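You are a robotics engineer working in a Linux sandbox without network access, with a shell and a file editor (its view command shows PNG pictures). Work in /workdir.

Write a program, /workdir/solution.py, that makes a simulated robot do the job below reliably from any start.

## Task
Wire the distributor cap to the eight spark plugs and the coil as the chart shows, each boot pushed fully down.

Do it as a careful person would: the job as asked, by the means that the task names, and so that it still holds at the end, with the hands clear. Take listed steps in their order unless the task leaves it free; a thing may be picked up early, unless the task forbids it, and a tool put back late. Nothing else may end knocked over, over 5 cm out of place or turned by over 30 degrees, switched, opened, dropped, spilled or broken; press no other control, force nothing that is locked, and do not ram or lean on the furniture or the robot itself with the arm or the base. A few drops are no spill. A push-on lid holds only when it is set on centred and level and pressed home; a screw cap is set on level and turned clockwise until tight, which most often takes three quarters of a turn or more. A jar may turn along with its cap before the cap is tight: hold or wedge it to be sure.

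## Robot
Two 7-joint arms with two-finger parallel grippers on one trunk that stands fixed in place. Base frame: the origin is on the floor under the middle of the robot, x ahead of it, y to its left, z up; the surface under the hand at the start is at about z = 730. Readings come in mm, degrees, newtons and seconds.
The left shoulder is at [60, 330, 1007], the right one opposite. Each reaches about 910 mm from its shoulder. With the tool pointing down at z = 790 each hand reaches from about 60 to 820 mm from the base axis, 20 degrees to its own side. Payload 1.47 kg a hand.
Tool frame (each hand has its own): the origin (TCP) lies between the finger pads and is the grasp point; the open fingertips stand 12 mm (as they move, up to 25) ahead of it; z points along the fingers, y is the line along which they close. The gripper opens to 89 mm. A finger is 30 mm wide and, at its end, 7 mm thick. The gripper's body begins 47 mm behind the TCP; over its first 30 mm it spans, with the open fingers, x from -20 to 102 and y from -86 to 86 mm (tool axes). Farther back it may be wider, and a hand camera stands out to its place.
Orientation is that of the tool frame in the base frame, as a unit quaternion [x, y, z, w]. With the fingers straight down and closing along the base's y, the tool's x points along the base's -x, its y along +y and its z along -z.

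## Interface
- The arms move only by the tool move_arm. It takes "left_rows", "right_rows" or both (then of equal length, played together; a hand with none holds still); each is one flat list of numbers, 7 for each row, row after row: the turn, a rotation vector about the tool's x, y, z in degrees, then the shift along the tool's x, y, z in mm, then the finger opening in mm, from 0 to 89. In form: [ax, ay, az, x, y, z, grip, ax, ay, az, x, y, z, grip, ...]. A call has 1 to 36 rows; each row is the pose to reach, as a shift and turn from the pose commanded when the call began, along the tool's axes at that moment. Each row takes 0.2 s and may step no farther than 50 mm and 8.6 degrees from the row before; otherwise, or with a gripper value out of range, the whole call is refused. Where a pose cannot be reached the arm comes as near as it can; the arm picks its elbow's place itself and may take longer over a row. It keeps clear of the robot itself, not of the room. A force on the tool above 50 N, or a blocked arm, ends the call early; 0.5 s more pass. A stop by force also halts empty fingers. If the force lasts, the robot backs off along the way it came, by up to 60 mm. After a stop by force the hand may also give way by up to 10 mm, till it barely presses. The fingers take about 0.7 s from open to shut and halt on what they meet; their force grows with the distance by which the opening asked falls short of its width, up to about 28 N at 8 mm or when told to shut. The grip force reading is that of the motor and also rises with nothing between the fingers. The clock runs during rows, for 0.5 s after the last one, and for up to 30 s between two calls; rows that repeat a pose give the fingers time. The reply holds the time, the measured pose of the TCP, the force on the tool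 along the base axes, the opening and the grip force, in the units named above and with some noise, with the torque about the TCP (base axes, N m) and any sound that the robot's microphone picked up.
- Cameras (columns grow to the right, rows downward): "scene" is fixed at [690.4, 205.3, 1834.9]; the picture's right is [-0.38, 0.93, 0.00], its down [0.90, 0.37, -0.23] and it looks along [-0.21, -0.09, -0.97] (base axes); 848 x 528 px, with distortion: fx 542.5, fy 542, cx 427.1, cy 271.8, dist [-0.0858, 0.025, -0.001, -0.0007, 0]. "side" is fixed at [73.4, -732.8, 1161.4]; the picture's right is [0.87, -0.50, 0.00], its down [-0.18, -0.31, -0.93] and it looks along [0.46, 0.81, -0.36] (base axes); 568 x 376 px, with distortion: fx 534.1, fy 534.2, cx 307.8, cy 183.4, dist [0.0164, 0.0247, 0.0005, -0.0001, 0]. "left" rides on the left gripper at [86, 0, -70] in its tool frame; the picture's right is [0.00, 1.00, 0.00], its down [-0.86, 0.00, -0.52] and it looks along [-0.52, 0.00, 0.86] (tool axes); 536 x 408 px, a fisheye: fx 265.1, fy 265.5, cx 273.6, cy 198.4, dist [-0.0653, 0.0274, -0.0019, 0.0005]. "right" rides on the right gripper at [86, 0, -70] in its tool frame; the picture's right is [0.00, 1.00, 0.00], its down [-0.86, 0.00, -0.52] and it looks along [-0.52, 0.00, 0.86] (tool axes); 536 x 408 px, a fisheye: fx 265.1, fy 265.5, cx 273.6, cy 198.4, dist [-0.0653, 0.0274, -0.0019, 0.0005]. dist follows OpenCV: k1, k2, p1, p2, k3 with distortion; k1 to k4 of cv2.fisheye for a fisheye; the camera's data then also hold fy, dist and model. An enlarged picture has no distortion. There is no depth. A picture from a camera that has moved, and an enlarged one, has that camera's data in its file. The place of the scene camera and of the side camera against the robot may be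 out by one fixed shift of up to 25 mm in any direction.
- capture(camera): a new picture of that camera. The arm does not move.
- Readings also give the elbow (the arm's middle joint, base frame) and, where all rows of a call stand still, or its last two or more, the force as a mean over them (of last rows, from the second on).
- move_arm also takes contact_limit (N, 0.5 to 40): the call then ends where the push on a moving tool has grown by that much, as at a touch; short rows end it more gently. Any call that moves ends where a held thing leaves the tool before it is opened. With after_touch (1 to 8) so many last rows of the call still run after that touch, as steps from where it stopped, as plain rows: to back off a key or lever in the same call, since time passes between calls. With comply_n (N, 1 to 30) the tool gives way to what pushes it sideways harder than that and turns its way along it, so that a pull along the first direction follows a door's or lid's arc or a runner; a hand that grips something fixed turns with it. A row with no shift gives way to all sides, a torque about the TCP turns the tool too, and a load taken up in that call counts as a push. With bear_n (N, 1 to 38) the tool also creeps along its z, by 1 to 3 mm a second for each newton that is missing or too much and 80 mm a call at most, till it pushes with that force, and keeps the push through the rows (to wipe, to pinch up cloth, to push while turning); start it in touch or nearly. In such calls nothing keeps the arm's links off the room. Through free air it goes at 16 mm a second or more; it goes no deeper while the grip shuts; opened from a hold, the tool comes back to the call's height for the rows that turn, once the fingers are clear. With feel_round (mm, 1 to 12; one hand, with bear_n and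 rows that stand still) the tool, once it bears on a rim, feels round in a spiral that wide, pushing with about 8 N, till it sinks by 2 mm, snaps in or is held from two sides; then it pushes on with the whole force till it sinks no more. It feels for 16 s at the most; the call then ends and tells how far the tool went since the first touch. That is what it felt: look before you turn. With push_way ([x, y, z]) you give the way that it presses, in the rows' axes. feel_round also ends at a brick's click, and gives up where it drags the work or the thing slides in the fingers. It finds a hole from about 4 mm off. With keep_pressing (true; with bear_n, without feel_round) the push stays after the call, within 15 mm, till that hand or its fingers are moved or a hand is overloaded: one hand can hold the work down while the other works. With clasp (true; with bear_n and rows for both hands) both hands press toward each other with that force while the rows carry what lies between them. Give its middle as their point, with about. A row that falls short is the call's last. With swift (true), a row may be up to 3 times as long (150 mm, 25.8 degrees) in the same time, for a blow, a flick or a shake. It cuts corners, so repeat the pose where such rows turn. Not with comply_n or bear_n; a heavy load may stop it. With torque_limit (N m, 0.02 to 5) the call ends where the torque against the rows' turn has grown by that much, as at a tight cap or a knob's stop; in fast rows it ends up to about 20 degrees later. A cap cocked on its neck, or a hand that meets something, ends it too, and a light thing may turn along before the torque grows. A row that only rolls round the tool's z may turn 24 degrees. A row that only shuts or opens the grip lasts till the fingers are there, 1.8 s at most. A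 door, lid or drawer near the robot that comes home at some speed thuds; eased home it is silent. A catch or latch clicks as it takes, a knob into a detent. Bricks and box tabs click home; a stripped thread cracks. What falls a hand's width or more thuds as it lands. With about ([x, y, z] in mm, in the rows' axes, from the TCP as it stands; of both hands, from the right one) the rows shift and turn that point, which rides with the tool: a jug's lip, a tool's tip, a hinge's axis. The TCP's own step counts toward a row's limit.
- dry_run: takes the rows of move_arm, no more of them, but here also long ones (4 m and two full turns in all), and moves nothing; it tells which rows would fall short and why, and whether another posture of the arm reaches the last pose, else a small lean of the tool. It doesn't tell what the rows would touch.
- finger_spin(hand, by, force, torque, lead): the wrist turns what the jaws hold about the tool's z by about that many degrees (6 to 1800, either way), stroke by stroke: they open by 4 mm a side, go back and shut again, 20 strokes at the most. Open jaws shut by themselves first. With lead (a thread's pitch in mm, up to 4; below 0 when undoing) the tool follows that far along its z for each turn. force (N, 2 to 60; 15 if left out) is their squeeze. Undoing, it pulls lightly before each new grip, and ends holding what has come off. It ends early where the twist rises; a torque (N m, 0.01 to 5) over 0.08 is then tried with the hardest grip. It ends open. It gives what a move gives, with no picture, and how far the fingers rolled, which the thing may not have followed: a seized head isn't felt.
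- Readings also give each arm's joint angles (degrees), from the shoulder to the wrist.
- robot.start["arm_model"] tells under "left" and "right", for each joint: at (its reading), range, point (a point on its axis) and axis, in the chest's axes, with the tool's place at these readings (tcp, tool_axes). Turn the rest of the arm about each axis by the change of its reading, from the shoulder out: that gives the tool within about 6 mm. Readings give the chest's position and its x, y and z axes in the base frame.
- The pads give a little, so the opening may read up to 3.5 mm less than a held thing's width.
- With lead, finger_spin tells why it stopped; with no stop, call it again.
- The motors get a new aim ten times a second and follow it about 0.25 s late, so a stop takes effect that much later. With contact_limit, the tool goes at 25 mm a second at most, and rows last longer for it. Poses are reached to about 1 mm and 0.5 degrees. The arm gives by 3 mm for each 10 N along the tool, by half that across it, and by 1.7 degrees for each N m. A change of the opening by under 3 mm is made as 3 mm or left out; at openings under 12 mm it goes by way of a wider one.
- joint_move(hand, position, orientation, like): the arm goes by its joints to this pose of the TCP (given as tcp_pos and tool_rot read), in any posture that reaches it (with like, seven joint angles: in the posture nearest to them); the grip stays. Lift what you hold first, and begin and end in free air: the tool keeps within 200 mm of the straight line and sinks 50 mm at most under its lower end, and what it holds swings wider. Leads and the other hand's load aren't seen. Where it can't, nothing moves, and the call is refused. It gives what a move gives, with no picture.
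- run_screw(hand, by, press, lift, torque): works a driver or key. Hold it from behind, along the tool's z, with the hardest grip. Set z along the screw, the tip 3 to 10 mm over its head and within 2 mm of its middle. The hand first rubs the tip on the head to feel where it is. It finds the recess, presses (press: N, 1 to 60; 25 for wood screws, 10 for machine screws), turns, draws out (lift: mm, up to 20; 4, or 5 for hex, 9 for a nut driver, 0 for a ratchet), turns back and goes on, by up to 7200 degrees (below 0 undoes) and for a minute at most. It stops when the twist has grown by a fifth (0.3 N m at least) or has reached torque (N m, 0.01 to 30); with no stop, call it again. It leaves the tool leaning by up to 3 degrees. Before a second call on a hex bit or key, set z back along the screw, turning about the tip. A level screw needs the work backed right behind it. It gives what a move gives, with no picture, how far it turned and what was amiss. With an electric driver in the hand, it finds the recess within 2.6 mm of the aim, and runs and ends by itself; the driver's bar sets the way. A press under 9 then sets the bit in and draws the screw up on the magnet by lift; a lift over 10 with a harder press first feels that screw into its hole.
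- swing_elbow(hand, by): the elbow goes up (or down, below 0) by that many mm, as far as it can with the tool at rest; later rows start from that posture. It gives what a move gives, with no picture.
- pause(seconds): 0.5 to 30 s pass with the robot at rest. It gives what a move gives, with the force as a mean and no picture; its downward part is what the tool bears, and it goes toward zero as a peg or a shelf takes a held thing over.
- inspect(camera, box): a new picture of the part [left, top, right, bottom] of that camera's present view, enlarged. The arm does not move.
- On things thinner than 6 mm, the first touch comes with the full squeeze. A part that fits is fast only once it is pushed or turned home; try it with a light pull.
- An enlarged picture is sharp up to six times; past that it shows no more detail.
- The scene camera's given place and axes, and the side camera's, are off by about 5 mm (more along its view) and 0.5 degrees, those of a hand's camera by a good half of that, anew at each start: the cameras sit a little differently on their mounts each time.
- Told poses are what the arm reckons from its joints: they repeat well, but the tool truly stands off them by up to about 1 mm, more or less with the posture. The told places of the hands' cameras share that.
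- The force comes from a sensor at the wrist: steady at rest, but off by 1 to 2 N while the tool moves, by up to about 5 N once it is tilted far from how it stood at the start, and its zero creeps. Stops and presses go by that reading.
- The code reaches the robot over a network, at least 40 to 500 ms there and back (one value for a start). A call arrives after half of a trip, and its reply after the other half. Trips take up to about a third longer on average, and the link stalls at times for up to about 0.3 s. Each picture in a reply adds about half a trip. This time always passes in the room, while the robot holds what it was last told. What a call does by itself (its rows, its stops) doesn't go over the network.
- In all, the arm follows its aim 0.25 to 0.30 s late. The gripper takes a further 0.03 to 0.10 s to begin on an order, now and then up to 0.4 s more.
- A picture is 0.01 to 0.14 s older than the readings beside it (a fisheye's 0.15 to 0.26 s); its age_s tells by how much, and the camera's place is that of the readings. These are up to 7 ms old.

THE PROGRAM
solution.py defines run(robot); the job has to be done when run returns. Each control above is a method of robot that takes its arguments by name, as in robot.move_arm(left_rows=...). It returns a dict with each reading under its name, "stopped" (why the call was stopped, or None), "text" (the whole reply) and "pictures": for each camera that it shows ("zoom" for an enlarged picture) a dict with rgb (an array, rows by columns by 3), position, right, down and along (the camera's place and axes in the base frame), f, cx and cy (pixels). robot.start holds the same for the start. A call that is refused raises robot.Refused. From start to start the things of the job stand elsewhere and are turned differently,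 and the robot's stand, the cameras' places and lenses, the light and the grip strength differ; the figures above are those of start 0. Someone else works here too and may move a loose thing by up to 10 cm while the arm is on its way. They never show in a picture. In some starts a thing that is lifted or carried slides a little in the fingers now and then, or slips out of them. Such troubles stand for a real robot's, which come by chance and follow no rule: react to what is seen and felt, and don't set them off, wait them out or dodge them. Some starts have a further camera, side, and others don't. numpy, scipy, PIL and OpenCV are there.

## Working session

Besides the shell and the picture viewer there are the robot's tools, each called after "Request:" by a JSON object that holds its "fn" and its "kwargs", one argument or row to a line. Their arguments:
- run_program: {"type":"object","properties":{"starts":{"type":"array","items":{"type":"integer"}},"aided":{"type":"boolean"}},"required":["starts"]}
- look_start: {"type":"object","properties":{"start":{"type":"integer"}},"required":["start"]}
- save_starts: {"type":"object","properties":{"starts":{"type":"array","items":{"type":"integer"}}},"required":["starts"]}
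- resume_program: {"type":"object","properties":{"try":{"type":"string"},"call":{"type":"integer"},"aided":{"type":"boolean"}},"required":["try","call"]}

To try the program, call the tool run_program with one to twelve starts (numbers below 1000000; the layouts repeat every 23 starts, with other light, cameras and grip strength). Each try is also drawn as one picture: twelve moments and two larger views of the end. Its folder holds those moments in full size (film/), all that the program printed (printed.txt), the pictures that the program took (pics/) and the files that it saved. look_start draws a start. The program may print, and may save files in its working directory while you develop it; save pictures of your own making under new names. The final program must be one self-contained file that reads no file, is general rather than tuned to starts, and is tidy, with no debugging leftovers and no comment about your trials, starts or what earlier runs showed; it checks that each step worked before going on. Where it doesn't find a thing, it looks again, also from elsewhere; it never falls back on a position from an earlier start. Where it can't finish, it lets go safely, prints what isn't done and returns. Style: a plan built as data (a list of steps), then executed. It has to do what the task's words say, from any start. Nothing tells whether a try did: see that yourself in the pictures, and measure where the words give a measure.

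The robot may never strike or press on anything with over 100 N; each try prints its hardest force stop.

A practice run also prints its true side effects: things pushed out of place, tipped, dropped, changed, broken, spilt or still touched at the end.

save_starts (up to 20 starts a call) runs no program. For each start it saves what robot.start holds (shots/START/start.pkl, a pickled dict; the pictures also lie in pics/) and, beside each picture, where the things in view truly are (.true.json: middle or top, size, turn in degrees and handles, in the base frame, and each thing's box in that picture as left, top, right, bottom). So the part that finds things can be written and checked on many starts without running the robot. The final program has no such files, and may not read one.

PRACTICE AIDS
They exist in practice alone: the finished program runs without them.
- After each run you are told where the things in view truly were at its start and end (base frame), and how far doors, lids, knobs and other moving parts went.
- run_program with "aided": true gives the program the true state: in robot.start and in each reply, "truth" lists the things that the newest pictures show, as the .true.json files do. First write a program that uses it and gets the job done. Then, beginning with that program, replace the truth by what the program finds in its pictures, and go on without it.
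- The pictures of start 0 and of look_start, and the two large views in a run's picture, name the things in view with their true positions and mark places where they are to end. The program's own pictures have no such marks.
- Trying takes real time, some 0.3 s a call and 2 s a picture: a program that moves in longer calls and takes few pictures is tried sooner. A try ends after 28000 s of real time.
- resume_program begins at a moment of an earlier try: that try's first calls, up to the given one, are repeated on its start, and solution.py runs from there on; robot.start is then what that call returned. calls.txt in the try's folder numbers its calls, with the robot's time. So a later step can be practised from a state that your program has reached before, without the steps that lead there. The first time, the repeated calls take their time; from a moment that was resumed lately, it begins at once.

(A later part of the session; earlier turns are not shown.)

```bash
cd /workdir && ls runs/ && ls runs/011_start0 | tr '\n' ' ' && cat dev/lib.py dev/mont.py dev/mock.py dev/m.sh; grep -n "press\|TROUBLE\|>" runs/011_start5/log.txt | cut -c1-200
```

```text
003_start0
004_start0
005_start0
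006_start0
007_start0
008_start10
008_start19
008_start2
008_start5
009_start0
010_start0
010_start19
010_start5
011_start0
011_start19
011_start5
calls.txt f017_find.jpg f017_fit.jpg f019_find.jpg f019_fit.jpg f025_find.jpg f025_fit.jpg f027_fit.jpg f043_find.jpg f043_fit.jpg f045_find.jpg f045_fit.jpg f051_find.jpg f051_fit.jpg f053_fit.jpg film film.png fit017.pkl fit019.pkl fit025.pkl fit027.pkl fit043.pkl fit045.pkl fit051.pkl fit053.pkl log.txt pics printed.txt s_tower3.jpg s_tower6.jpg solution.py v001.pkl v001_view.jpg v002.pkl v002_view.jpg v003.pkl v003_calibrate.jpg v004.pkl v004_view.jpg v005.pkl v005_view.jpg v006.pkl v006_view.jpg v007.pkl v007_view.jpg v008.pkl v008_view.jpg v009.pkl v009_view.jpg v010.pkl v010_calibrate.jpg v011.pkl v011_view.jpg v012.pkl v012_view.jpg v013.pkl v013_view.jpg v014.pkl v014_view.jpg v015.pkl v015_view.jpg v016.pkl v016_view.jpg v017.pkl v017_view.jpg v018.pkl v018_view.jpg v019.pkl v019_view.jpg v020.pkl v020_take.jpg v021.pkl v021_take.jpg v022.pkl v022_take.jpg v023.pkl v023_view.jpg v024.pkl v024_view.jpg v025.pkl v025_catch.jpg v026.pkl v026_view.jpg v027.pkl v027_view.jpg v028.pkl v028_catch.jpg v029.pkl v029_catch.jpg v030.pkl v030_measure_held.jpg v031.pkl v031_measure_held.jpg v032.pkl v032_measure_held.jpg v033.pkl v033_measure_held.jpg v034.pkl v034_measure_held.jpg v035.pkl v035_measure_held.jpg v036.pkl v036_measure_held.jpg v037.pkl v037_measure_held.jpg v038.pkl v038_wire.jpg v039.pkl v039_wire.jpg v040.pkl v040_wire.jpg v041.pkl v041_wire.jpg v042.pkl v042_view.jpg v043.pkl v043_view.jpg v044.pkl v044_view.jpg v045.pkl v045_view.jpg v046.pkl v046_take.jpg v047.pkl v047_take.jpg v048.pkl v048_take.jpg v049.pkl v049_view.jpg v050.pkl v050_view.jpg v051.pkl v051_catch.jpg v052.pkl v052_view.jpg v053.pkl v053_view.jpg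 v054.pkl v054_catch.jpg v055.pkl v055_catch.jpg v056.pkl v056_measure_held.jpg v057.pkl v057_measure_held.jpg v058.pkl v058_measure_held.jpg v059.pkl v059_measure_held.jpg v060.pkl v060_measure_held.jpg v061.pkl v061_measure_held.jpg v062.pkl v062_measure_held.jpg v063.pkl v063_measure_held.jpg v064.pkl v064_wire.jpg v065.pkl v065_wire.jpg v066.pkl v066_wire.jpg v067.pkl v067_wire.jpg z_end.jpg import pickle,glob,sys,time,os
for f in sorted(glob.glob('/workdir/src/p*.py')): exec(compile(open(f).read(),f,'exec'))
np.set_printoptions(precision=2, suppress=True, linewidth=170)
def LP(run,n): return pickle.load(open(f'/workdir/runs/{run}/{n}.pkl','rb'))
def bgr(v): return np.clip(v.rgb[:,:,::-1],0,255).astype(np.uint8).copy()
def mont(ims,cols,w=536,h=408,name='a'):
    out=[]
    for i in ims:
        if i.ndim==2: i=cv2.cvtColor(np.clip(i*255,0,255).astype(np.uint8),cv2.COLOR_GRAY2BGR)
        k=min(w/i.shape[1],h/i.shape[0]); i=cv2.resize(i,None,fx=k,fy=k,interpolation=cv2.INTER_AREA if k<1 else cv2.INTER_CUBIC)
        o=np.zeros((h,w,3),np.uint8); o[:i.shape[0],:i.shape[1]]=i[:h,:w]; out.append(o)
    while len(out)%cols: out.append(out[0]*0)
    cv2.imwrite(f'/workdir/v/{name}.png',np.vstack([np.hstack(out[i:i+cols]) for i in range(0,len(out),cols)]))
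def draw(v,boots,k=2,col=(0,255,255)):
    im=cv2.resize(bgr(v),None,fx=k,fy=k,interpolation=cv2.INTER_CUBIC)
    for b in boots:
        u=(v.pixels(outline(v,b)[0])+.5)*k-.5
        for a in u: cv2.circle(im,(int(np.clip(a[0],-99,9999)+.5),int(np.clip(a[1],-99,9999)+.5)),1,col,-1)
        cv2.putText(im,'%.2f'%b.score,tuple(int(a) for a in np.clip(u.max(0),-99,9999)),0,.5,col,1)
    return im
import sys,cv2,numpy as np,glob,os
# usage: mont.py dir cols size names...
d=sys.argv[1]; cols=int(sys.argv[2]); w,h=map(int,sys.argv[3].split('x')); ims=[]
if not os.path.isdir(d): d=sorted(glob.glob(f'/workdir/runs/{d}*'))[-1]
for n in sys.argv[4:]:
  for f in sorted(glob.glob(f'{d}/{n}.png')+glob.glob(f'{d}/{n}.jpg')):
    i=cv2.imread(f); k=min(w/i.shape[1],h/i.shape[0]); i=cv2.resize(i,None,fx=k,fy=k,interpolation=cv2.INTER_AREA if k<1 else cv2.INTER_CUBIC)
    o=np.zeros((h,w,3),np.uint8); o[:i.shape[0],:i.shape[1]]=i[:h,:w]; cv2.putText(o,os.path.basename(f)[:-4],(4,14),0,0.5,(0,255,255),1); ims.append(o)
while len(ims)%cols: ims.append(ims[0]*0)
cv2.imwrite('/workdir/v/a.png',np.vstack([np.hstack(ims[i:i+cols]) for i in range(0,len(ims),cols)]))
"""kinematics-only stand-in for the robot; perception replaced by made-up truth"""
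exec(open('/workdir/dev/lib.py').read())
import traceback
VERB=os.environ.get('V')
def log(*a):
    if VERB: print(*a)
def snap(*a): pass
class Mock:
    class Refused(Exception): pass
    def __init__(s,k,rng):
        s.start=pickle.load(open(f'/workdir/shots/{k%23}/start.pkl','rb')); s.ch={h:Chain(s.start,h) for h in('left','right')}
        s.q={h:vec(*s.start[h+'_joint angles']) for h in s.ch}; s.w={h:88.8 for h in s.ch}; s.t=0; s.jm=0; s.minm=99; s.calls=0; s.why=None
    def rep(s):
        r=dict(stopped=None,text='heard: snap',time=s.t)
        for h in s.ch:
            P=s.ch[h].place(s.q[h])[0]; r.update({h+'_tcp_pos':P.p,h+'_tool_rot':Rotation.from_matrix(P.R).as_quat(),h+'_joint angles':s.q[h],h+'_wrist_force':[0,0,0],h+'_gripper_width':max(s.w[h],16),h+'_grasp_force':28})
        return r
    def move_arm(s,**k):
        s.calls+=1; hs=[h for h in s.ch if h+'_rows' in k]; P={h:s.ch[h].place(s.q[h])[0] for h in hs}; rows={h:np.reshape(k[h+'_rows'],(-1,7)) for h in hs}
        for h in hs:
            d=np.diff(np.vstack([np.zeros(7),rows[h]]),axis=0); assert len(d)<=36 and length(d[:,:3]).max()<8.6 and length(d[:,3:6]).max()<50,d
        for i in range(len(rows[hs[0]])):
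            for h in hs:
                r=rows[h][i]; q=s.ch[h].solve(P[h].then(Pose(r[3:6],turn(r[:3],1))),s.q[h],30); s.w[h]=r[6]
                if q is None: log('SHORT',h,s.q[h]); return s.rep()
                s.q[h]=q; s.minm=min(s.minm,s.ch[h].margin(q))
            s.t+=.2
            if len(hs)==2 or i%2==0: s.check(hs)
        s.t+=.7; log('  move',*[(h,s.ch[h].place(s.q[h])[0].p.round(),s.q[h].round()) for h in hs]); return s.rep()
    def check(s,hs):
        rig=s.job.rig
        for h in hs:
            a=getattr(rig,h); o=rig.other(a); keep=rig.things; rig.things=keep[:1]*0; tb=rig.table; rig.table=0
            g=rig.gap(a,[s.q[h]],max(s.w[h],16),o.shape(s.q[o.hand],max(s.w[o.hand],16))); rig.things=keep; rig.table=tb
            if g<s.ming: s.ming=g; s.where=[f.name for f in traceback.extract_stack() if 'p6' in f.filename][-2:]+[s.step]
    def joint_move(s,hand,position,orientation,like):
        s.q[hand]=vec(*like); s.t+=4; s.jm+=1; s.calls+=1; log('  JM',hand,np.round(position),np.round(like)); return s.rep()
    def pause(s,seconds): s.t+=seconds+.2; return s.rep()
def explain(rig,arm,poses,opening=None,other=None):
    print('   EXPLAIN',arm.hand,'from',arm.pose.p.round(),arm.joints.round(),'to',[(p.p.round(),p.R[:,2],p.R[:,0]) for p in poses],'other',rig.other(arm).pose.p.round())
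    for seed in ELBOW_SEEDS[:5]:
        g=min([vec(*seed,w) for w in(-130,-45,45,130)],key=lambda j:arm.chain.place(j)[0].gap(poses[0])[1]); q=arm.chain.solve(poses[0],g,40)
        if q is None: print('      no ik'); continue
        P=arm.chain.follow(q,path_through(poses))
        if P is None: print('      ',q.round(),'cannot follow'); continue
        print('      ',q.round(),P[-1].round(),'margin %.0f gap %.1f alone %.1f swing %.0f'%(arm.chain.margin(P),rig.gap(arm,P,opening,other),rig.gap(arm,P,opening,np.zeros((1,4))),rig.gap(arm,np.linspace(arm.joints,q,20))))
_travel=Rig.travel
def travel(rig,arm,*ch,**k):
    p0,q0=arm.pose,arm.joints
    try: return _travel(rig,arm,*ch,**k)
    except Trouble:
        if os.environ.get('X'): arm.pose,arm.joints=p0,q0; explain(rig,arm,ch[0],**k)
        raise
Rig.travel=travel
class FakeView:
    pose=Pose(np.zeros(3),np.eye(3))
def trial(k):
    global table_gains,find_cap,rough_bench,adjust_bench,first_tower,find_boots,fit_boot
    rng=np.random.default_rng(k); R=Mock(k,rng); R.ming=99; R.where=None
    cx,cy,yaw=rng.uniform(410,550),rng.uniform(-115,175),rng.uniform(-16,16)
    if k<8: cx,cy,yaw=(410,550)[k&1],(-115,175)[k>>1&1],(-16,16)[k>>2]
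    E=Pose(vec(cx,cy,730),turn(UP,yaw)); job=R.job=Job(R); rig=job.rig; R.pics=0
    def look(arm,target,radius,aspect=1):
        R.pics+=1; v=FakeView(); cam=arm.pose.then(arm.mount); v.off=angle_between(target-cam.p,cam.R[:,2]); return v
    rig.look=look; job.clutter=lambda *a: np.zeros((0,4))
    table_gains=lambda v:None; find_cap=lambda *a:E.p; rough_bench=lambda *a:E; adjust_bench=lambda *a:(E,Pose(np.zeros(3),np.eye(3))); first_tower=lambda *a:157.5; fit_boot=lambda v,b,*a,**k:b
    st={}
    def find_boots(views,kind,cable,places,axes=None,most=8):
        m=E.into(places.mean(0)); size=np.ptp(places,axis=0)
        if m[2]>150: 
            a=unit(vec(*rng.normal(size=2)*.1,-1)); return [Boot(kind,places.mean(0)+rng.uniform(-30,30,3)+36*a,a,1)]
        if size.max()>100:
            Y=rng.uniform(170,430) if cable=='red' else rng.uniform(380,530); X=rng.uniform(-140,40) if Y>200 else rng.uniform(-140,-80)
            a=heading(180+rng.uniform(-20,20)); st['b']=Boot(kind,vec(X,np.sign(m[1])*Y,kind.radius)+a*kind.length/2,a,1).out(E); log('boot',X,Y)
        return [st['b']]
    if 'mock_patch' in globals(): mock_patch(job,R,E,rng)
    t=time.time(); res='ok'
    try:
        for action,*args in PLAN: R.step=args; log('==',action.__name__,args); action(job,*args)
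    except Trouble as e: res='FAIL %s %s %s'%(R.step,e,[f'{f.name}:{f.lineno}' for f in traceback.extract_tb(e.__traceback__) if 'p6' in f.filename])
    print(k,E.p[:2].round(),round(yaw),'t %.0f calls %d jm %d pics %d minmargin %.0f mingap %.0f %s cpu %.0f'%(R.t,R.calls,R.jm,R.pics,R.minm,R.ming,R.where if R.ming<15 else '',time.time()-t),res,flush=True)
if __name__=='__main__':
    for k in eval(sys.argv[1]): trial(k)
cd /workdir; python3 dev/mock.py "list($1)[0::2]" > /tmp/m1 2>&1 &  python3 dev/mock.py "list($1)[1::2]" >/tmp/m2 2>&1; wait; cat /tmp/m1 /tmp/m2 | sed 's/array//g'
1:   0.0 r    0 c   0 > park
4:  14.8 r   11 c   2 > find_bench
7:  18.6 r   17 c   4 > park left
11:  25.1 r   24 c   7 > park left
15:  30.9 r   31 c  10 > park right
19:  38.4 r   38 c  13 > calibrate left
33:  58.6 r   64 c  26 > park left
35:  65.8 r   68 c  27 > calibrate right
49:  88.8 r   99 c  40 > park right
51:  96.2 r  106 c  41 > wire red plug 6 tower 6
52:  96.2 r  106 c  41 > pick right red
54:  97.2 r  108 c  42 > survey right red
67: 102.2 r  116 c  46 > look_closely right red
76: 108.6 r  124 c  50 > take right red
86: 120.4 r  146 c  59 > hang right red plug 6
95: 131.4 r  183 c  61 > catch right left red
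116: 162.4 r  261 c  78 > measure_held left
119: 162.4 r  267 c  80 > press_on left tower 6
122: 166.8 r  276 c  83    press tower 6 aim 98.0 [ 1.18  0.22 98.03] [ 0.15 -0.09 -0.08] 22.8 
124: 167.8 r  279 c  84    press tower 6 aim 95.0 [ 1.   -0.08 94.6 ] [-0.05 -0.19 -0.18] 22.8 
126: 168.9 r  283 c  85    press tower 6 aim 92.0 [ 0.91  0.03 91.9 ] [-0.15 -0.19  0.02] 22.8 
128: 169.9 r  285 c  86    press tower 6 aim 89.0 [ 1.13  0.21 90.67] [-1.45  0.31  3.42] 22.8 
130: 170.9 r  287 c  87    press tower 6 aim 86.0 [ 0.97 -0.18 89.8 ] [-3.75  1.61  8.72] 22.8 
132: 171.9 r  290 c  88    press tower 6 aim 83.0 [ 1.04 -0.2  89.44] [-5.65  2.51 12.82] 22.8 
134: 173.0 r  294 c  89    press tower 6 aim 80.0 [ 1.21  0.01 88.17] [-6.35  3.21 15.42] 22.8 
136: 174.0 r  297 c  90    press tower 6 aim 77.0 [ 1.77  0.02 87.64] [-7.75  2.81 19.52] 22.8 
138: 175.1 r  300 c  91    press tower 6 aim 74.0 [ 2.84  0.02 85.38] [-6.05  4.21 20.12] 22.8 
140: 176.1 r  304 c  92    press tower 6 aim 71.0 [ 2.79  0.1  84.92] [-9.45  5.11 24.72] 22.8 
142: 177.2 r  307 c  93    press tower 6 aim 68.0 [ 2.75 -0.13 84.65] [-12.05   6.41  30.02] 22.8 
144: 178.2 r  310 c  94    press tower 6 aim 65.0 [ 2.73  0.05 84.2 ] [-13.75   7.01  33.42] 22.8 heard: snap
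146: 179.2 r  313 c  95 > measure_held left
149: 179.2 r  318 c  97 > let_go left
153: 184.3 r  328 c 100 > measure_held right
156: 184.3 r  332 c 102 > press_on right plug 6
159: 188.5 r  341 c 105    press plug 6 aim 95.0 [ 0.33  0.36 94.48] [-0.08  0.34 -0.14] 18.8 
161: 189.5 r  343 c 106    press plug 6 aim 92.0 [ 0.22  0.27 92.08] [0.42 0.24 0.06] 18.8 
163: 190.5 r  345 c 107    press plug 6 aim 89.0 [ 0.12  0.27 88.58] [ 0.12  0.24 -0.04] 18.8 
165: 191.5 r  347 c 108    press plug 6 aim 86.0 [-0.03  0.09 85.58] [0.52 0.04 0.46] 18.8 
167: 192.6 r  350 c 109    press plug 6 aim 83.0 [ 0.15 -0.2  82.44] [0.12 0.34 0.76] 18.8 
169: 193.6 r  353 c 110    press plug 6 aim 80.0 [ 0.69 -0.36 80.28] [1.02 0.14 1.26] 18.8 
171: 194.6 r  355 c 111    press plug 6 aim 77.0 [ 0.43 -0.16 79.32] [ 1.32 -0.46  5.16] 18.8 
173: 195.7 r  357 c 112    press plug 6 aim 74.0 [ 0.63 -0.11 78.35] [ 0.92 -1.56  7.86] 18.8 
175: 196.8 r  359 c 113    press plug 6 aim 71.0 [ 0.62  0.03 73.72] [ 0.62 -2.06  5.96] 18.8 
177: 197.9 r  362 c 114    press plug 6 aim 68.0 [ 0.41 -0.21 72.25] [-0.18 -4.16  9.96] 18.8 
179: 198.9 r  365 c 115    press plug 6 aim 65.0 [ 0.86 -0.18 71.83] [-0.68 -4.96 12.96] 18.8 
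181: 199.9 r  367 c 116    press plug 6 aim 62.0 [ 0.43  0.04 71.09] [-1.68 -6.86 17.16] 18.8 
183: 201.0 r  369 c 117    press plug 6 aim 59.0 [ 0.68 -0.21 70.52] [-2.18 -7.66 20.66] 18.8 
185: 202.1 r  372 c 118    press plug 6 aim 56.0 [ 0.57 -0.3  65.62] [-2.18 -7.46 17.66] 18.8 heard: snap
187: 203.1 r  376 c 119    press plug 6 aim 53.0 [ 0.49 -0.23 64.11] [-2.58 -7.56 19.46] 18.8 
189: 204.1 r  378 c 120    press plug 6 aim 50.0 [ 0.49 -0.22 64.07] [-3.48 -9.26 24.96] 18.8 
191: 205.2 r  380 c 121    press plug 6 aim 47.0 [ 0.51 -0.08 64.04] [ -4.48 -11.26  29.66] 18.8 
193: 206.3 r  383 c 122 > measure_held right
196: 206.3 r  387 c 124 > let_go right
205: 215.7 r  401 c 132 > park left
207: 222.8 r  410 c 135 > wire red plug 3 tower 3
208: 222.8 r  410 c 135 > pick left red
210: 225.2 r  411 c 136 > survey left red
225: 229.7 r  419 c 140 > look_closely left red
234: 236.8 r  428 c 144 > take left red
244: 248.0 r  449 c 153 > hang left red plug 3
247: 253.3 r  470 c 155 > catch left right red
270: 280.3 r  555 c 172 > measure_held right
273: 280.3 r  560 c 174 > press_on right tower 3
276: 284.5 r  571 c 177    press tower 3 aim 98.0 [ 0.47 -0.61 98.15] [ 0.05 -0.52 -0.01] 22.8 
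278: 285.6 r  574 c 178    press tower 3 aim 95.0 [ 0.08 -0.29 95.24] [0.25 0.08 0.29] 22.8 
280: 286.6 r  578 c 179    press tower 3 aim 92.0 [ 0.19 -0.1  91.84] [0.25 0.08 0.29] 22.8 
282: 287.6 r  581 c 180    press tower 3 aim 89.0 [ 1.    0.43 89.77] [1.65 0.68 1.39] 22.8 
284: 288.7 r  585 c 181    press tower 3 aim 86.0 [ 1.05  0.33 88.72] [ 2.25 -0.02  3.89] 22.8 
286: 289.7 r  589 c 182    press tower 3 aim 83.0 [ 1.06  0.44 88.24] [ 1.95 -0.12  6.39] 22.8 
288: 290.8 r  593 c 183    press tower 3 aim 80.0 [ 1.2   0.44 86.77] [ 0.45 -1.32 10.09] 22.8 
290: 291.8 r  597 c 184    press tower 3 aim 77.0 [ 1.07  0.32 86.11] [-0.75 -2.52 12.29] 22.8 
292: 292.8 r  601 c 185    press tower 3 aim 74.0 [ 1.17  0.42 82.51] [-0.45 -2.32 11.99] 22.8 heard: snap
294: 293.8 r  605 c 186    press tower 3 aim 71.0 [ 0.97  0.47 81.71] [-2.95 -3.72 14.59] 22.8 
296: 294.9 r  609 c 187    press tower 3 aim 68.0 [ 1.02  0.49 81.65] [-4.45 -5.12 18.09] 22.8 
298: 295.9 r  614 c 188    press tower 3 aim 65.0 [ 1.08  0.49 81.49] [-6.05 -7.02 22.19] 22.8 
300: 297.0 r  619 c 189 > measure_held right
303: 297.0 r  624 c 191 > let_go right
307: 302.1 r  638 c 194 > measure_held left
310: 302.1 r  643 c 196 > press_on left plug 3
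313: 306.7 r  657 c 199    press plug 3 aim 95.0 [ 0.13  0.14 94.53] [ 0.02 -0.09 -0.05] 18.8 
315: 307.7 r  661 c 200    press plug 3 aim 92.0 [-0.15 -0.48 92.19] [ 0.02  0.01 -0.25] 18.8 
317: 308.8 r  665 c 201    press plug 3 aim 89.0 [ 0.16 -0.39 89.19] [-0.18  0.01 -0.15] 18.8 
319: 309.8 r  668 c 202    press plug 3 aim 86.0 [ 0.08  0.01 85.99] [-0.18  0.01 -0.15] 18.8 
321: 310.8 r  671 c 203    press plug 3 aim 83.0 [ 0.24  0.24 82.93] [-0.18 -0.19 -0.15] 18.8 
323: 311.9 r  674 c 204    press plug 3 aim 80.0 [-0.49 -0.34 81.49] [-1.38  0.11  5.35] 18.8 
325: 312.9 r  678 c 205    press plug 3 aim 77.0 [-0.77 -0.36 77.45] [-2.18 -0.59  2.35] 18.8 
327: 313.9 r  681 c 206    press plug 3 aim 74.0 [-0.82 -0.62 76.69] [-3.78  2.11  8.95] 18.8 
329: 314.9 r  683 c 207    press plug 3 aim 71.0 [-0.82 -0.62 72.79] [-3.78  1.71  5.55] 18.8 
331: 315.9 r  686 c 208    press plug 3 aim 68.0 [-0.62 -0.73 70.39] [-3.58  2.41  8.35] 18.8 
333: 317.0 r  688 c 209    press plug 3 aim 65.0 [-1.07 -0.82 69.8 ] [-4.68  3.31 14.65] 18.8 
335: 318.1 r  690 c 210    press plug 3 aim 62.0 [-0.85 -0.64 68.86] [-5.98  4.61 21.05] 18.8 
337: 319.2 r  693 c 211    press plug 3 aim 59.0 [-1.03 -0.53 68.12] [-7.48  5.61 26.95] 18.8 
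339: 320.2 r  695 c 212    press plug 3 aim 56.0 [-1.03 -0.5  62.54] [-5.58  3.61 17.95] 18.8 heard: snap
341: 321.2 r  698 c 213    press plug 3 aim 53.0 [-0.91 -0.33 61.66] [-6.98  4.81 25.85] 18.8 
343: 322.3 r  701 c 214    press plug 3 aim 50.0 [-0.86 -0.54 61.67] [-8.68  6.31 33.85] 18.8 
345: 323.3 r  703 c 215 > measure_held left
348: 323.3 r  706 c 217 > let_go left
357: 332.9 r  722 c 225 > park right
```

```bash
cd /workdir && grep -n "press\|TROUBLE" runs/011_start19/log.txt | cut -c1-200; grep -n "press\|TROUBLE" runs/011_start0/log.txt | cut -c1-200
```

```text
104: 122.2 r  219 c  74 > press_on left tower 6
107: 126.3 r  227 c  77    press tower 6 aim 98.0 [ 0.22 -0.42 98.77] [-0.14  0.26  0.26] 22.6 
109: 127.1 r  229 c  78    press tower 6 aim 95.0 [ 0.61  0.31 95.07] [ 0.36 -0.04  0.46] 22.6 
111: 127.9 r  232 c  79    press tower 6 aim 92.0 [ 0.16 -0.33 92.34] [ 0.06 -0.04  0.56] 22.6 
113: 128.7 r  234 c  80    press tower 6 aim 89.0 [ 0.31 -0.44 89.77] [0.56 0.16 0.26] 22.6 
115: 129.5 r  237 c  81    press tower 6 aim 86.0 [ 1.18  0.46 88.45] [-0.14  1.86  3.66] 22.6 
117: 130.3 r  239 c  82    press tower 6 aim 83.0 [ 1.25  0.07 87.88] [-1.14  2.96  6.86] 22.6 
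119: 131.1 r  241 c  83    press tower 6 aim 80.0 [ 1.23  0.2  87.41] [-2.34  3.66 10.56] 22.6 
121: 131.9 r  242 c  84    press tower 6 aim 77.0 [ 1.24  0.33 86.85] [-3.64  4.26 13.86] 22.6 
123: 132.8 r  244 c  85    press tower 6 aim 74.0 [ 1.31  0.51 85.69] [-5.24  5.46 17.36] 22.6 
125: 133.5 r  246 c  86    press tower 6 aim 71.0 [ 1.34  0.33 85.23] [-7.24  6.86 21.06] 22.6 
127: 134.3 r  248 c  87    press tower 6 aim 68.0 [ 1.25  0.23 84.47] [-9.44  7.96 25.26] 22.6 
129: 135.1 r  251 c  88    press tower 6 aim 65.0 [ 1.45  0.59 79.87] [-7.24  7.16 22.76] 22.6 heard: snap
141: 139.6 r  267 c  96 > press_on right plug 6
144: 142.6 r  275 c  99    press plug 6 aim 95.0 [ 0.95 -0.61 95.69] [-0.1  -0.04  0.11] 18.7 
146: 143.4 r  278 c 100    press plug 6 aim 92.0 [-0.11 -0.29 94.01] [-2.1  -1.14  3.41] 18.7 
148: 144.2 r  279 c 101    press plug 6 aim 89.0 [-0.11 -0.45 93.94] [-3.7  -3.54  8.91] 18.7 
150: 145.0 r  281 c 102    press plug 6 aim 86.0 [-0.13 -0.69 93.68] [-4.6  -4.54 12.61] 18.7 
152: 145.8 r  283 c 103    press plug 6 aim 83.0 [-0.32 -0.95 93.44] [-6.1  -5.74 17.71] 18.7 
154: 146.6 r  285 c 104    press plug 6 aim 80.0 [-0.35 -1.16 93.15] [-7.7  -7.14 22.71] 18.7 
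156: 147.4 r  286 c 105    press plug 6 aim 77.0 [-0.7  -1.33 83.66] [-6.3  -9.34 17.91] 19.1 
158: 148.2 r  288 c 106    press plug 6 aim 74.0 [-0.94 -1.2  83.55] [-6.9  -7.14 17.51] 19.1 
160: 149.0 r  290 c 107    press plug 6 aim 71.0 [-0.95 -1.27 83.46] [-8.8  -8.74 22.51] 19.1 
162: 149.8 r  292 c 108    press plug 6 aim 68.0 [-1.35 -1.33 83.37] [-10.5  -10.14  27.71] 19.1 
164: 150.6 r  295 c 109    press plug 6 aim 65.0 [-1.9   1.79 80.  ] [-13.3   -7.54  28.01] 19.1 
166: 151.4 r  297 c 110    press plug 6 aim 62.0 [-1.95  2.38 79.27] [-13.3   -7.24  31.51] 19.1 
168: 152.2 r  300 c 111    press plug 6 aim 59.0 [-2.12  3.   76.58] [-14.2   -8.64  31.01] 19.1 
170: 153.0 r  302 c 112    press plug 6 aim 56.0 [-2.32  2.84 75.01] [-17.1  -10.44  35.01] 19.1 
248: 220.4 r  483 c 165 > press_on right tower 3
251: 223.3 r  494 c 168    press tower 3 aim 98.0 [ 0.46 -0.15 98.09] [ 0.1  -0.13  0.05] 22.6 
253: 224.1 r  497 c 169    press tower 3 aim 95.0 [ 0.25  0.22 94.99] [ 0.1  -0.03 -0.05] 22.6 
255: 224.9 r  500 c 170    press tower 3 aim 92.0 [ 0.78 -0.05 92.33] [ 0.4  -0.33  0.95] 22.6 
257: 225.7 r  503 c 171    press tower 3 aim 89.0 [ 0.93 -0.01 92.1 ] [ 1.   -0.83  3.85] 22.6 
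259: 226.5 r  506 c 172    press tower 3 aim 86.0 [ 1.61 -1.53 91.14] [1.1  0.07 2.85] 22.6 
261: 227.3 r  509 c 173    press tower 3 aim 83.0 [ 1.56 -1.2  89.27] [-0.5  -3.63  8.95] 22.6 
263: 228.1 r  513 c 174    press tower 3 aim 80.0 [ 1.63 -1.3  87.78] [-3.5  -5.73 12.35] 22.6 
265: 228.9 r  516 c 175    press tower 3 aim 77.0 [ 1.59 -1.28 87.31] [-5.   -7.03 16.15] 22.6 
267: 229.8 r  520 c 176    press tower 3 aim 74.0 [ 1.81 -1.55 86.95] [-6.2  -8.23 19.05] 22.6 
269: 230.5 r  523 c 177    press tower 3 aim 71.0 [ 1.75 -1.42 82.45] [-5.2  -6.83 17.05] 22.6 heard: snap
271: 231.3 r  527 c 178    press tower 3 aim 68.0 [ 1.75 -1.42 82.45] [-7.5  -9.53 21.25] 22.6 
273: 232.2 r  530 c 179    press tower 3 aim 65.0 [ 1.81 -1.3  82.31] [ -9.6  -11.53  25.55] 22.6 
285: 236.6 r  553 c 187 > press_on left plug 3
288: 239.8 r  562 c 190    press plug 3 aim 95.0 [ 0.29 -0.34 95.13] [ 0.22  0.2  -0.13] 18.7 
290: 240.6 r  564 c 191    press plug 3 aim 92.0 [ 0.19 -0.32 92.13] [-0.08  0.1  -0.03] 18.7 
292: 241.4 r  567 c 192    press plug 3 aim 89.0 [ 0.26 -0.44 89.23] [-0.08 -0.6  -0.13] 18.7 
294: 242.2 r  569 c 193    press plug 3 aim 86.0 [ 0.5  -0.29 86.97] [-0.18 -0.5  -0.03] 18.7 
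296: 243.0 r  570 c 194    press plug 3 aim 83.0 [ 0.42 -0.28 83.43] [-0.08  0.    0.37] 18.7 
298: 243.8 r  572 c 195    press plug 3 aim 80.0 [-0.11  0.03 82.69] [-2.28  1.3   6.37] 18.7 
300: 244.6 r  574 c 196    press plug 3 aim 77.0 [-0.23 -0.07 82.45] [-4.78  3.3  13.47] 18.7 
302: 245.4 r  576 c 197    press plug 3 aim 74.0 [-0.59 -0.17 81.86] [-6.08  5.2  20.97] 18.7 
304: 246.2 r  579 c 198    press plug 3 aim 71.0 [-1.13 -0.35 75.25] [-6.98  7.2   7.17] 18.7 
306: 247.0 r  582 c 199    press plug 3 aim 68.0 [-1.58 -0.19 70.56] [-5.18  2.8   6.87] 18.7 
308: 247.8 r  584 c 200    press plug 3 aim 65.0 [-1.23 -0.09 69.63] [-6.28  4.3  12.77] 18.7 
310: 248.6 r  586 c 201    press plug 3 aim 62.0 [-1.26 -0.3  69.  ] [-7.08  5.4  18.17] 18.7 
312: 249.4 r  589 c 202    press plug 3 aim 59.0 [-1.19 -0.39 67.81] [-7.78  6.6  22.47] 18.7 
314: 250.2 r  591 c 203    press plug 3 aim 56.0 [-1.39 -0.42 63.01] [-6.88  4.8  17.37] 18.7 heard: snap
316: 251.0 r  593 c 204    press plug 3 aim 53.0 [-1.4  -0.3  61.96] [-7.98  6.6  23.77] 18.7 
318: 251.8 r  595 c 205    press plug 3 aim 50.0 [-1.4  -0.45 61.91] [-9.68  8.3  29.97] 18.7 
320: 252.6 r  597 c 206    press plug 3 aim 47.0 [-1.3  -0.87 61.79] [-10.38  10.    36.07] 18.7 
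101: 117.5 r  209 c  71 > press_on left tower 6
104: 120.8 r  216 c  74    press tower 6 aim 98.0 [ 0.59  0.77 98.03] [0.31 0.15 0.05] 22.8 
106: 121.6 r  218 c  75    press tower 6 aim 95.0 [ 0.72  0.74 94.4 ] [ 0.11 -0.25  0.05] 22.8 
108: 122.5 r  220 c  76    press tower 6 aim 92.0 [ 0.79  0.68 91.93] [-0.09 -0.25  0.05] 22.8 
110: 123.4 r  222 c  77    press tower 6 aim 89.0 [ 0.54 -0.54 90.93] [-0.59 -1.35  2.55] 22.8 
112: 124.3 r  224 c  78    press tower 6 aim 86.0 [ 0.74 -0.43 89.53] [-2.59 -0.45  6.25] 22.8 
114: 125.1 r  226 c  79    press tower 6 aim 83.0 [ 0.59 -0.37 88.98] [-4.69  1.25 12.05] 22.8 
116: 126.0 r  228 c  80    press tower 6 aim 80.0 [ 0.82 -0.43 87.55] [-5.89  2.35 15.95] 22.8 
118: 126.8 r  230 c  81    press tower 6 aim 77.0 [ 1.32 -0.42 87.12] [-5.99  3.55 19.35] 22.8 
120: 127.7 r  232 c  82    press tower 6 aim 74.0 [ 1.83  0.19 86.11] [-6.99  4.45 23.95] 22.8 
122: 128.7 r  235 c  83    press tower 6 aim 71.0 [ 1.99  0.18 84.07] [-7.59  3.75 24.25] 22.8 
124: 129.5 r  237 c  84    press tower 6 aim 68.0 [ 2.04  0.17 83.79] [-10.99   6.35  30.95] 22.8 heard: snap
126: 130.4 r  240 c  85    press tower 6 aim 65.0 [ 2.06 -0.02 83.18] [-12.79   7.75  35.15] 22.8 
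138: 135.3 r  256 c  93 > press_on right plug 6
141: 138.6 r  264 c  96    press plug 6 aim 95.0 [ 0.13  0.61 94.44] [ 0.03 -0.62  0.05] 18.9 
143: 139.4 r  266 c  97    press plug 6 aim 92.0 [ 0.45  0.21 91.64] [ 0.33 -0.42 -0.15] 18.9 
145: 140.3 r  269 c  98    press plug 6 aim 89.0 [ 0.43  0.41 88.54] [ 0.23 -0.42 -0.05] 18.9 
147: 141.2 r  271 c  99    press plug 6 aim 86.0 [ 0.34  0.21 85.54] [ 0.33 -0.82  0.25] 18.9 
149: 142.0 r  272 c 100    press plug 6 aim 83.0 [ 0.13  1.14 82.96] [ 0.03 -0.92  2.15] 18.9 
151: 142.9 r  274 c 101    press plug 6 aim 80.0 [ 0.2   1.   82.89] [-0.57 -1.92  7.45] 18.9 
153: 143.8 r  276 c 102    press plug 6 aim 77.0 [ 0.18  0.85 82.67] [-0.87 -3.62 13.65] 18.9 
155: 144.6 r  278 c 103    press plug 6 aim 74.0 [-0.09  0.58 82.65] [-1.37 -4.92 19.95] 18.9 
157: 145.5 r  280 c 104    press plug 6 aim 71.0 [ 0.01  0.07 73.08] [ 0.43 -2.92  6.05] 18.9 
159: 146.3 r  283 c 105    press plug 6 aim 68.0 [ 0.13  0.01 71.45] [-0.57 -3.82  8.95] 18.9 
161: 147.2 r  284 c 106    press plug 6 aim 65.0 [-0.01  0.17 70.69] [-0.77 -5.22 13.55] 18.9 
163: 148.1 r  286 c 107    press plug 6 aim 62.0 [ 0.3   0.28 69.65] [-1.27 -6.62 18.55] 18.9 
165: 148.9 r  288 c 108    press plug 6 aim 59.0 [ 0.32  0.22 68.72] [-1.57 -7.52 22.55] 18.9 
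167: 149.8 r  290 c 109    press plug 6 aim 56.0 [ 0.21 -0.02 63.45] [-0.67 -5.12 16.95] 18.9 heard: snap
169: 150.6 r  292 c 110    press plug 6 aim 53.0 [ 0.21  0.11 62.57] [-1.47 -6.82 21.75] 18.9 
171: 151.5 r  294 c 111    press plug 6 aim 50.0 [ 0.23  0.22 62.68] [-1.87 -8.32 28.35] 18.9 
173: 152.3 r  295 c 112    press plug 6 aim 47.0 [ 0.3   0.3  62.58] [-2.17 -9.72 33.85] 18.9 
252: 216.5 r  457 c 165 > press_on right tower 3
255: 219.8 r  469 c 168    press tower 3 aim 98.0 [-0.67  0.11 98.07] [-0.32 -0.33  0.57] 22.8 
257: 220.7 r  473 c 169    press tower 3 aim 95.0 [-0.37 -0.19 94.47] [-0.22 -0.33  0.07] 22.8 
259: 221.6 r  476 c 170    press tower 3 aim 92.0 [-0.56  0.08 92.16] [-0.22 -0.23  0.27] 22.8 
261: 222.4 r  480 c 171    press tower 3 aim 89.0 [ 0.36  0.29 90.74] [ 0.58 -0.93  3.47] 22.8 
263: 223.3 r  484 c 172    press tower 3 aim 86.0 [ 0.75  0.34 90.37] [ 0.28 -1.13  6.27] 22.8 
265: 224.2 r  488 c 173    press tower 3 aim 83.0 [ 1.83  0.13 87.99] [ 1.88 -0.53  6.97] 22.8 
267: 225.0 r  491 c 174    press tower 3 aim 80.0 [ 1.98  0.31 87.22] [-0.12 -2.63 12.47] 22.8 
269: 225.9 r  494 c 175    press tower 3 aim 77.0 [ 1.94  0.11 85.87] [-0.72 -3.33 14.77] 22.8 
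271: 226.7 r  498 c 176    press tower 3 aim 74.0 [ 2.    0.29 85.6 ] [-2.12 -5.33 19.17] 22.8 
273: 227.6 r  502 c 177    press tower 3 aim 71.0 [ 2.16  0.29 80.86] [-1.52 -4.63 16.47] 22.8 heard: snap
275: 228.5 r  506 c 178    press tower 3 aim 68.0 [ 2.14  0.21 80.87] [-3.62 -6.63 21.67] 22.8 
277: 229.4 r  510 c 179    press tower 3 aim 65.0 [ 2.28  0.23 80.5 ] [-5.02 -8.13 26.37] 22.8 
289: 234.3 r  535 c 187 > press_on left plug 3
292: 237.9 r  548 c 190    press plug 3 aim 95.0 [ 0.97 -0.03 94.84] [ 0.23 -0.15 -0.12] 18.9 
294: 238.7 r  551 c 191    press plug 3 aim 92.0 [ 0.63 -0.07 92.76] [-0.77  0.95  3.68] 18.9 
296: 239.6 r  554 c 192    press plug 3 aim 89.0 [ 0.31  0.02 88.56] [-0.17 -0.15 -0.22] 18.9 
298: 240.4 r  556 c 193    press plug 3 aim 86.0 [ 0.72  0.03 86.16] [-0.17 -0.15  0.08] 18.9 
300: 241.3 r  559 c 194    press plug 3 aim 83.0 [ 0.22  0.11 84.82] [-1.67  1.15  5.18] 18.9 
302: 242.2 r  562 c 195    press plug 3 aim 80.0 [-0.24  0.2  84.38] [-2.57  2.75 14.48] 18.9 
304: 243.1 r  565 c 196    press plug 3 aim 77.0 [-0.38 -0.27 84.08] [-4.17  4.95 21.28] 18.9 
306: 243.9 r  568 c 197    press plug 3 aim 74.0 [-0.75 -2.22 82.22] [-4.47  1.45 24.88] 18.9 
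308: 244.8 r  571 c 198    press plug 3 aim 71.0 [-1.08 -3.3  81.13] [-5.87  1.85 29.88] 19.2 
310: 245.7 r  574 c 199    press plug 3 aim 68.0 [-1.19 -1.87 75.94] [-4.97  2.25 21.98] 18.9 
312: 246.5 r  579 c 200    press plug 3 aim 65.0 [-1.39 -1.93 74.84] [-6.57  5.25 29.08] 18.9 
314: 247.4 r  582 c 201    press plug 3 aim 62.0 [-1.36 -1.84 73.83] [-6.57  6.25 33.78] 18.9 
```

```bash
cd /workdir && python3 dev/mont.py runs/011_start0 4 480x440 'v02[0-2]_take' 'v02[89]_catch' 'v03[0-7]_*' v038_wire v039_wire v040_wire
```

```text
(no output)
```

View /workdir/v/a.png

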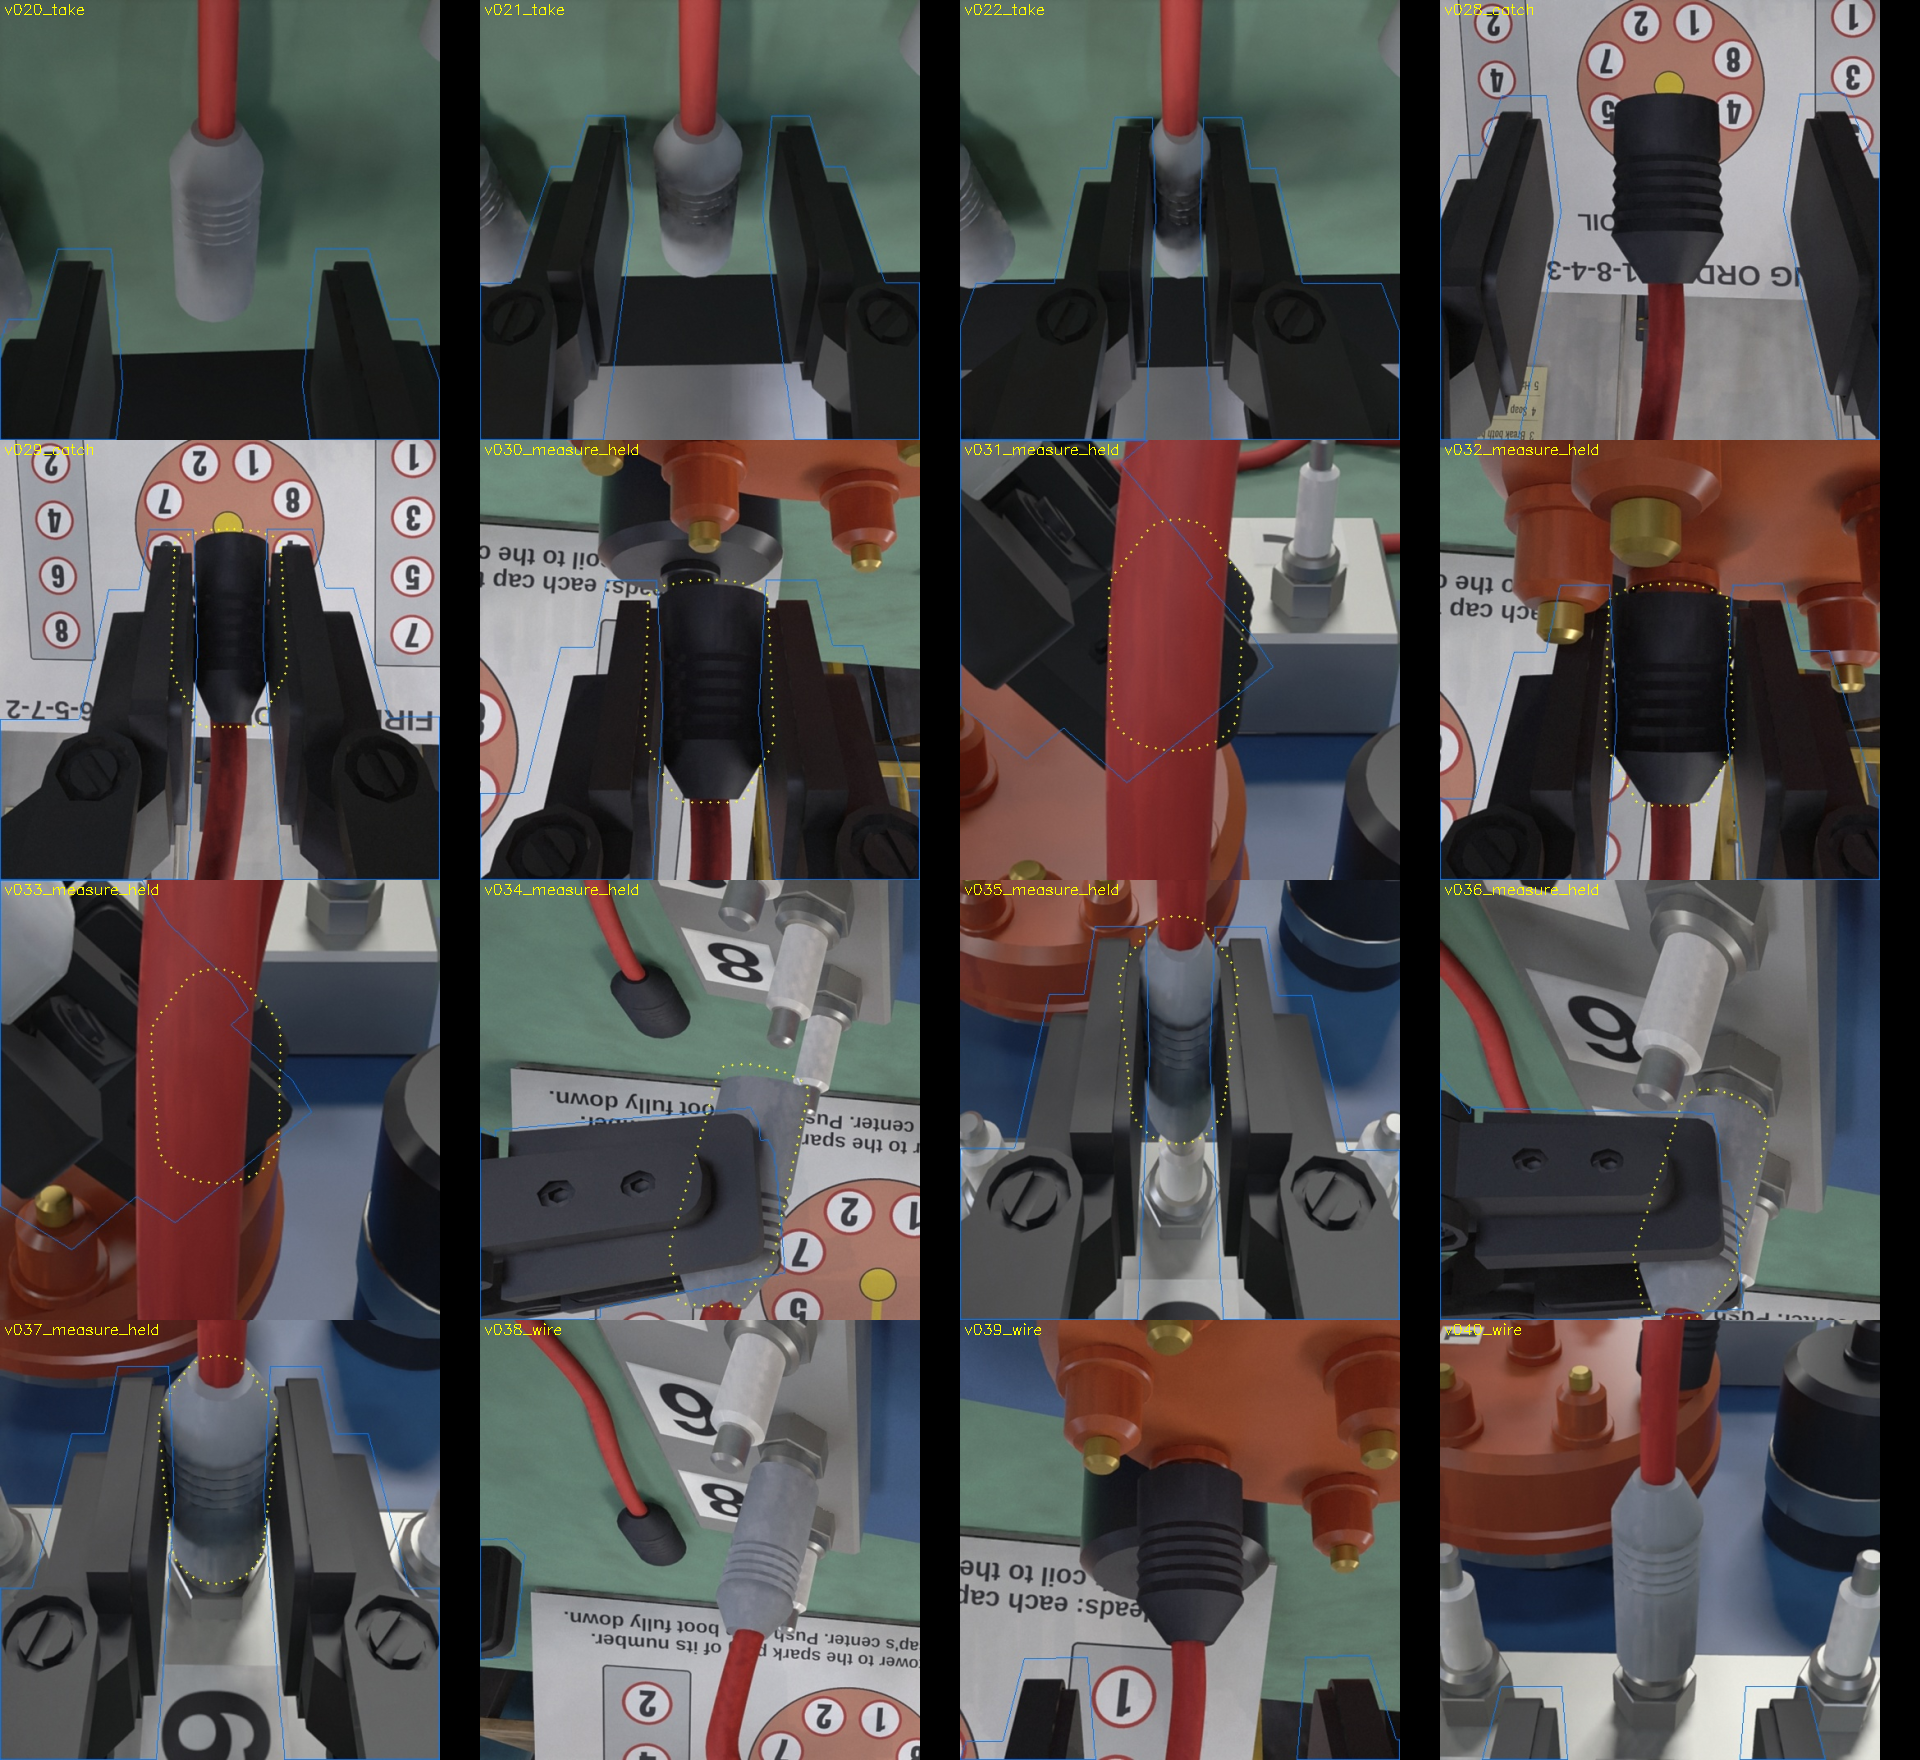

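```bash
cd /workdir && mkdir -p /tmp/m && rm -f /tmp/m/* && for s in 0 5 19; do for f in runs/011_start$s/v*_measure_held.jpg; do cp $f /tmp/m/s${s}_$(basename $f | cut -c1-4).jpg; done; done; ls /tmp/m | tr '\n' ' '; python3 dev/mont.py /tmp/m 4 480x440 's19_v03[4-7]' 's19_v06[0-3]' 's0_v06[0-3]' 's5_v03[4-7]'
```

```text
s0_v030.jpg s0_v031.jpg s0_v032.jpg s0_v033.jpg s0_v034.jpg s0_v035.jpg s0_v036.jpg s0_v037.jpg s0_v056.jpg s0_v057.jpg s0_v058.jpg s0_v059.jpg s0_v060.jpg s0_v061.jpg s0_v062.jpg s0_v063.jpg s19_v031.jpg s19_v032.jpg s19_v033.jpg s19_v034.jpg s19_v035.jpg s19_v036.jpg s19_v037.jpg s19_v038.jpg s19_v057.jpg s19_v058.jpg s19_v059.jpg s19_v060.jpg s19_v061.jpg s19_v062.jpg s19_v063.jpg s19_v064.jpg s5_v033.jpg s5_v034.jpg s5_v035.jpg s5_v036.jpg s5_v037.jpg s5_v038.jpg s5_v039.jpg s5_v040.jpg s5_v059.jpg s5_v060.jpg s5_v061.jpg s5_v062.jpg s5_v063.jpg s5_v064.jpg s5_v065.jpg s5_v066.jpg 
```

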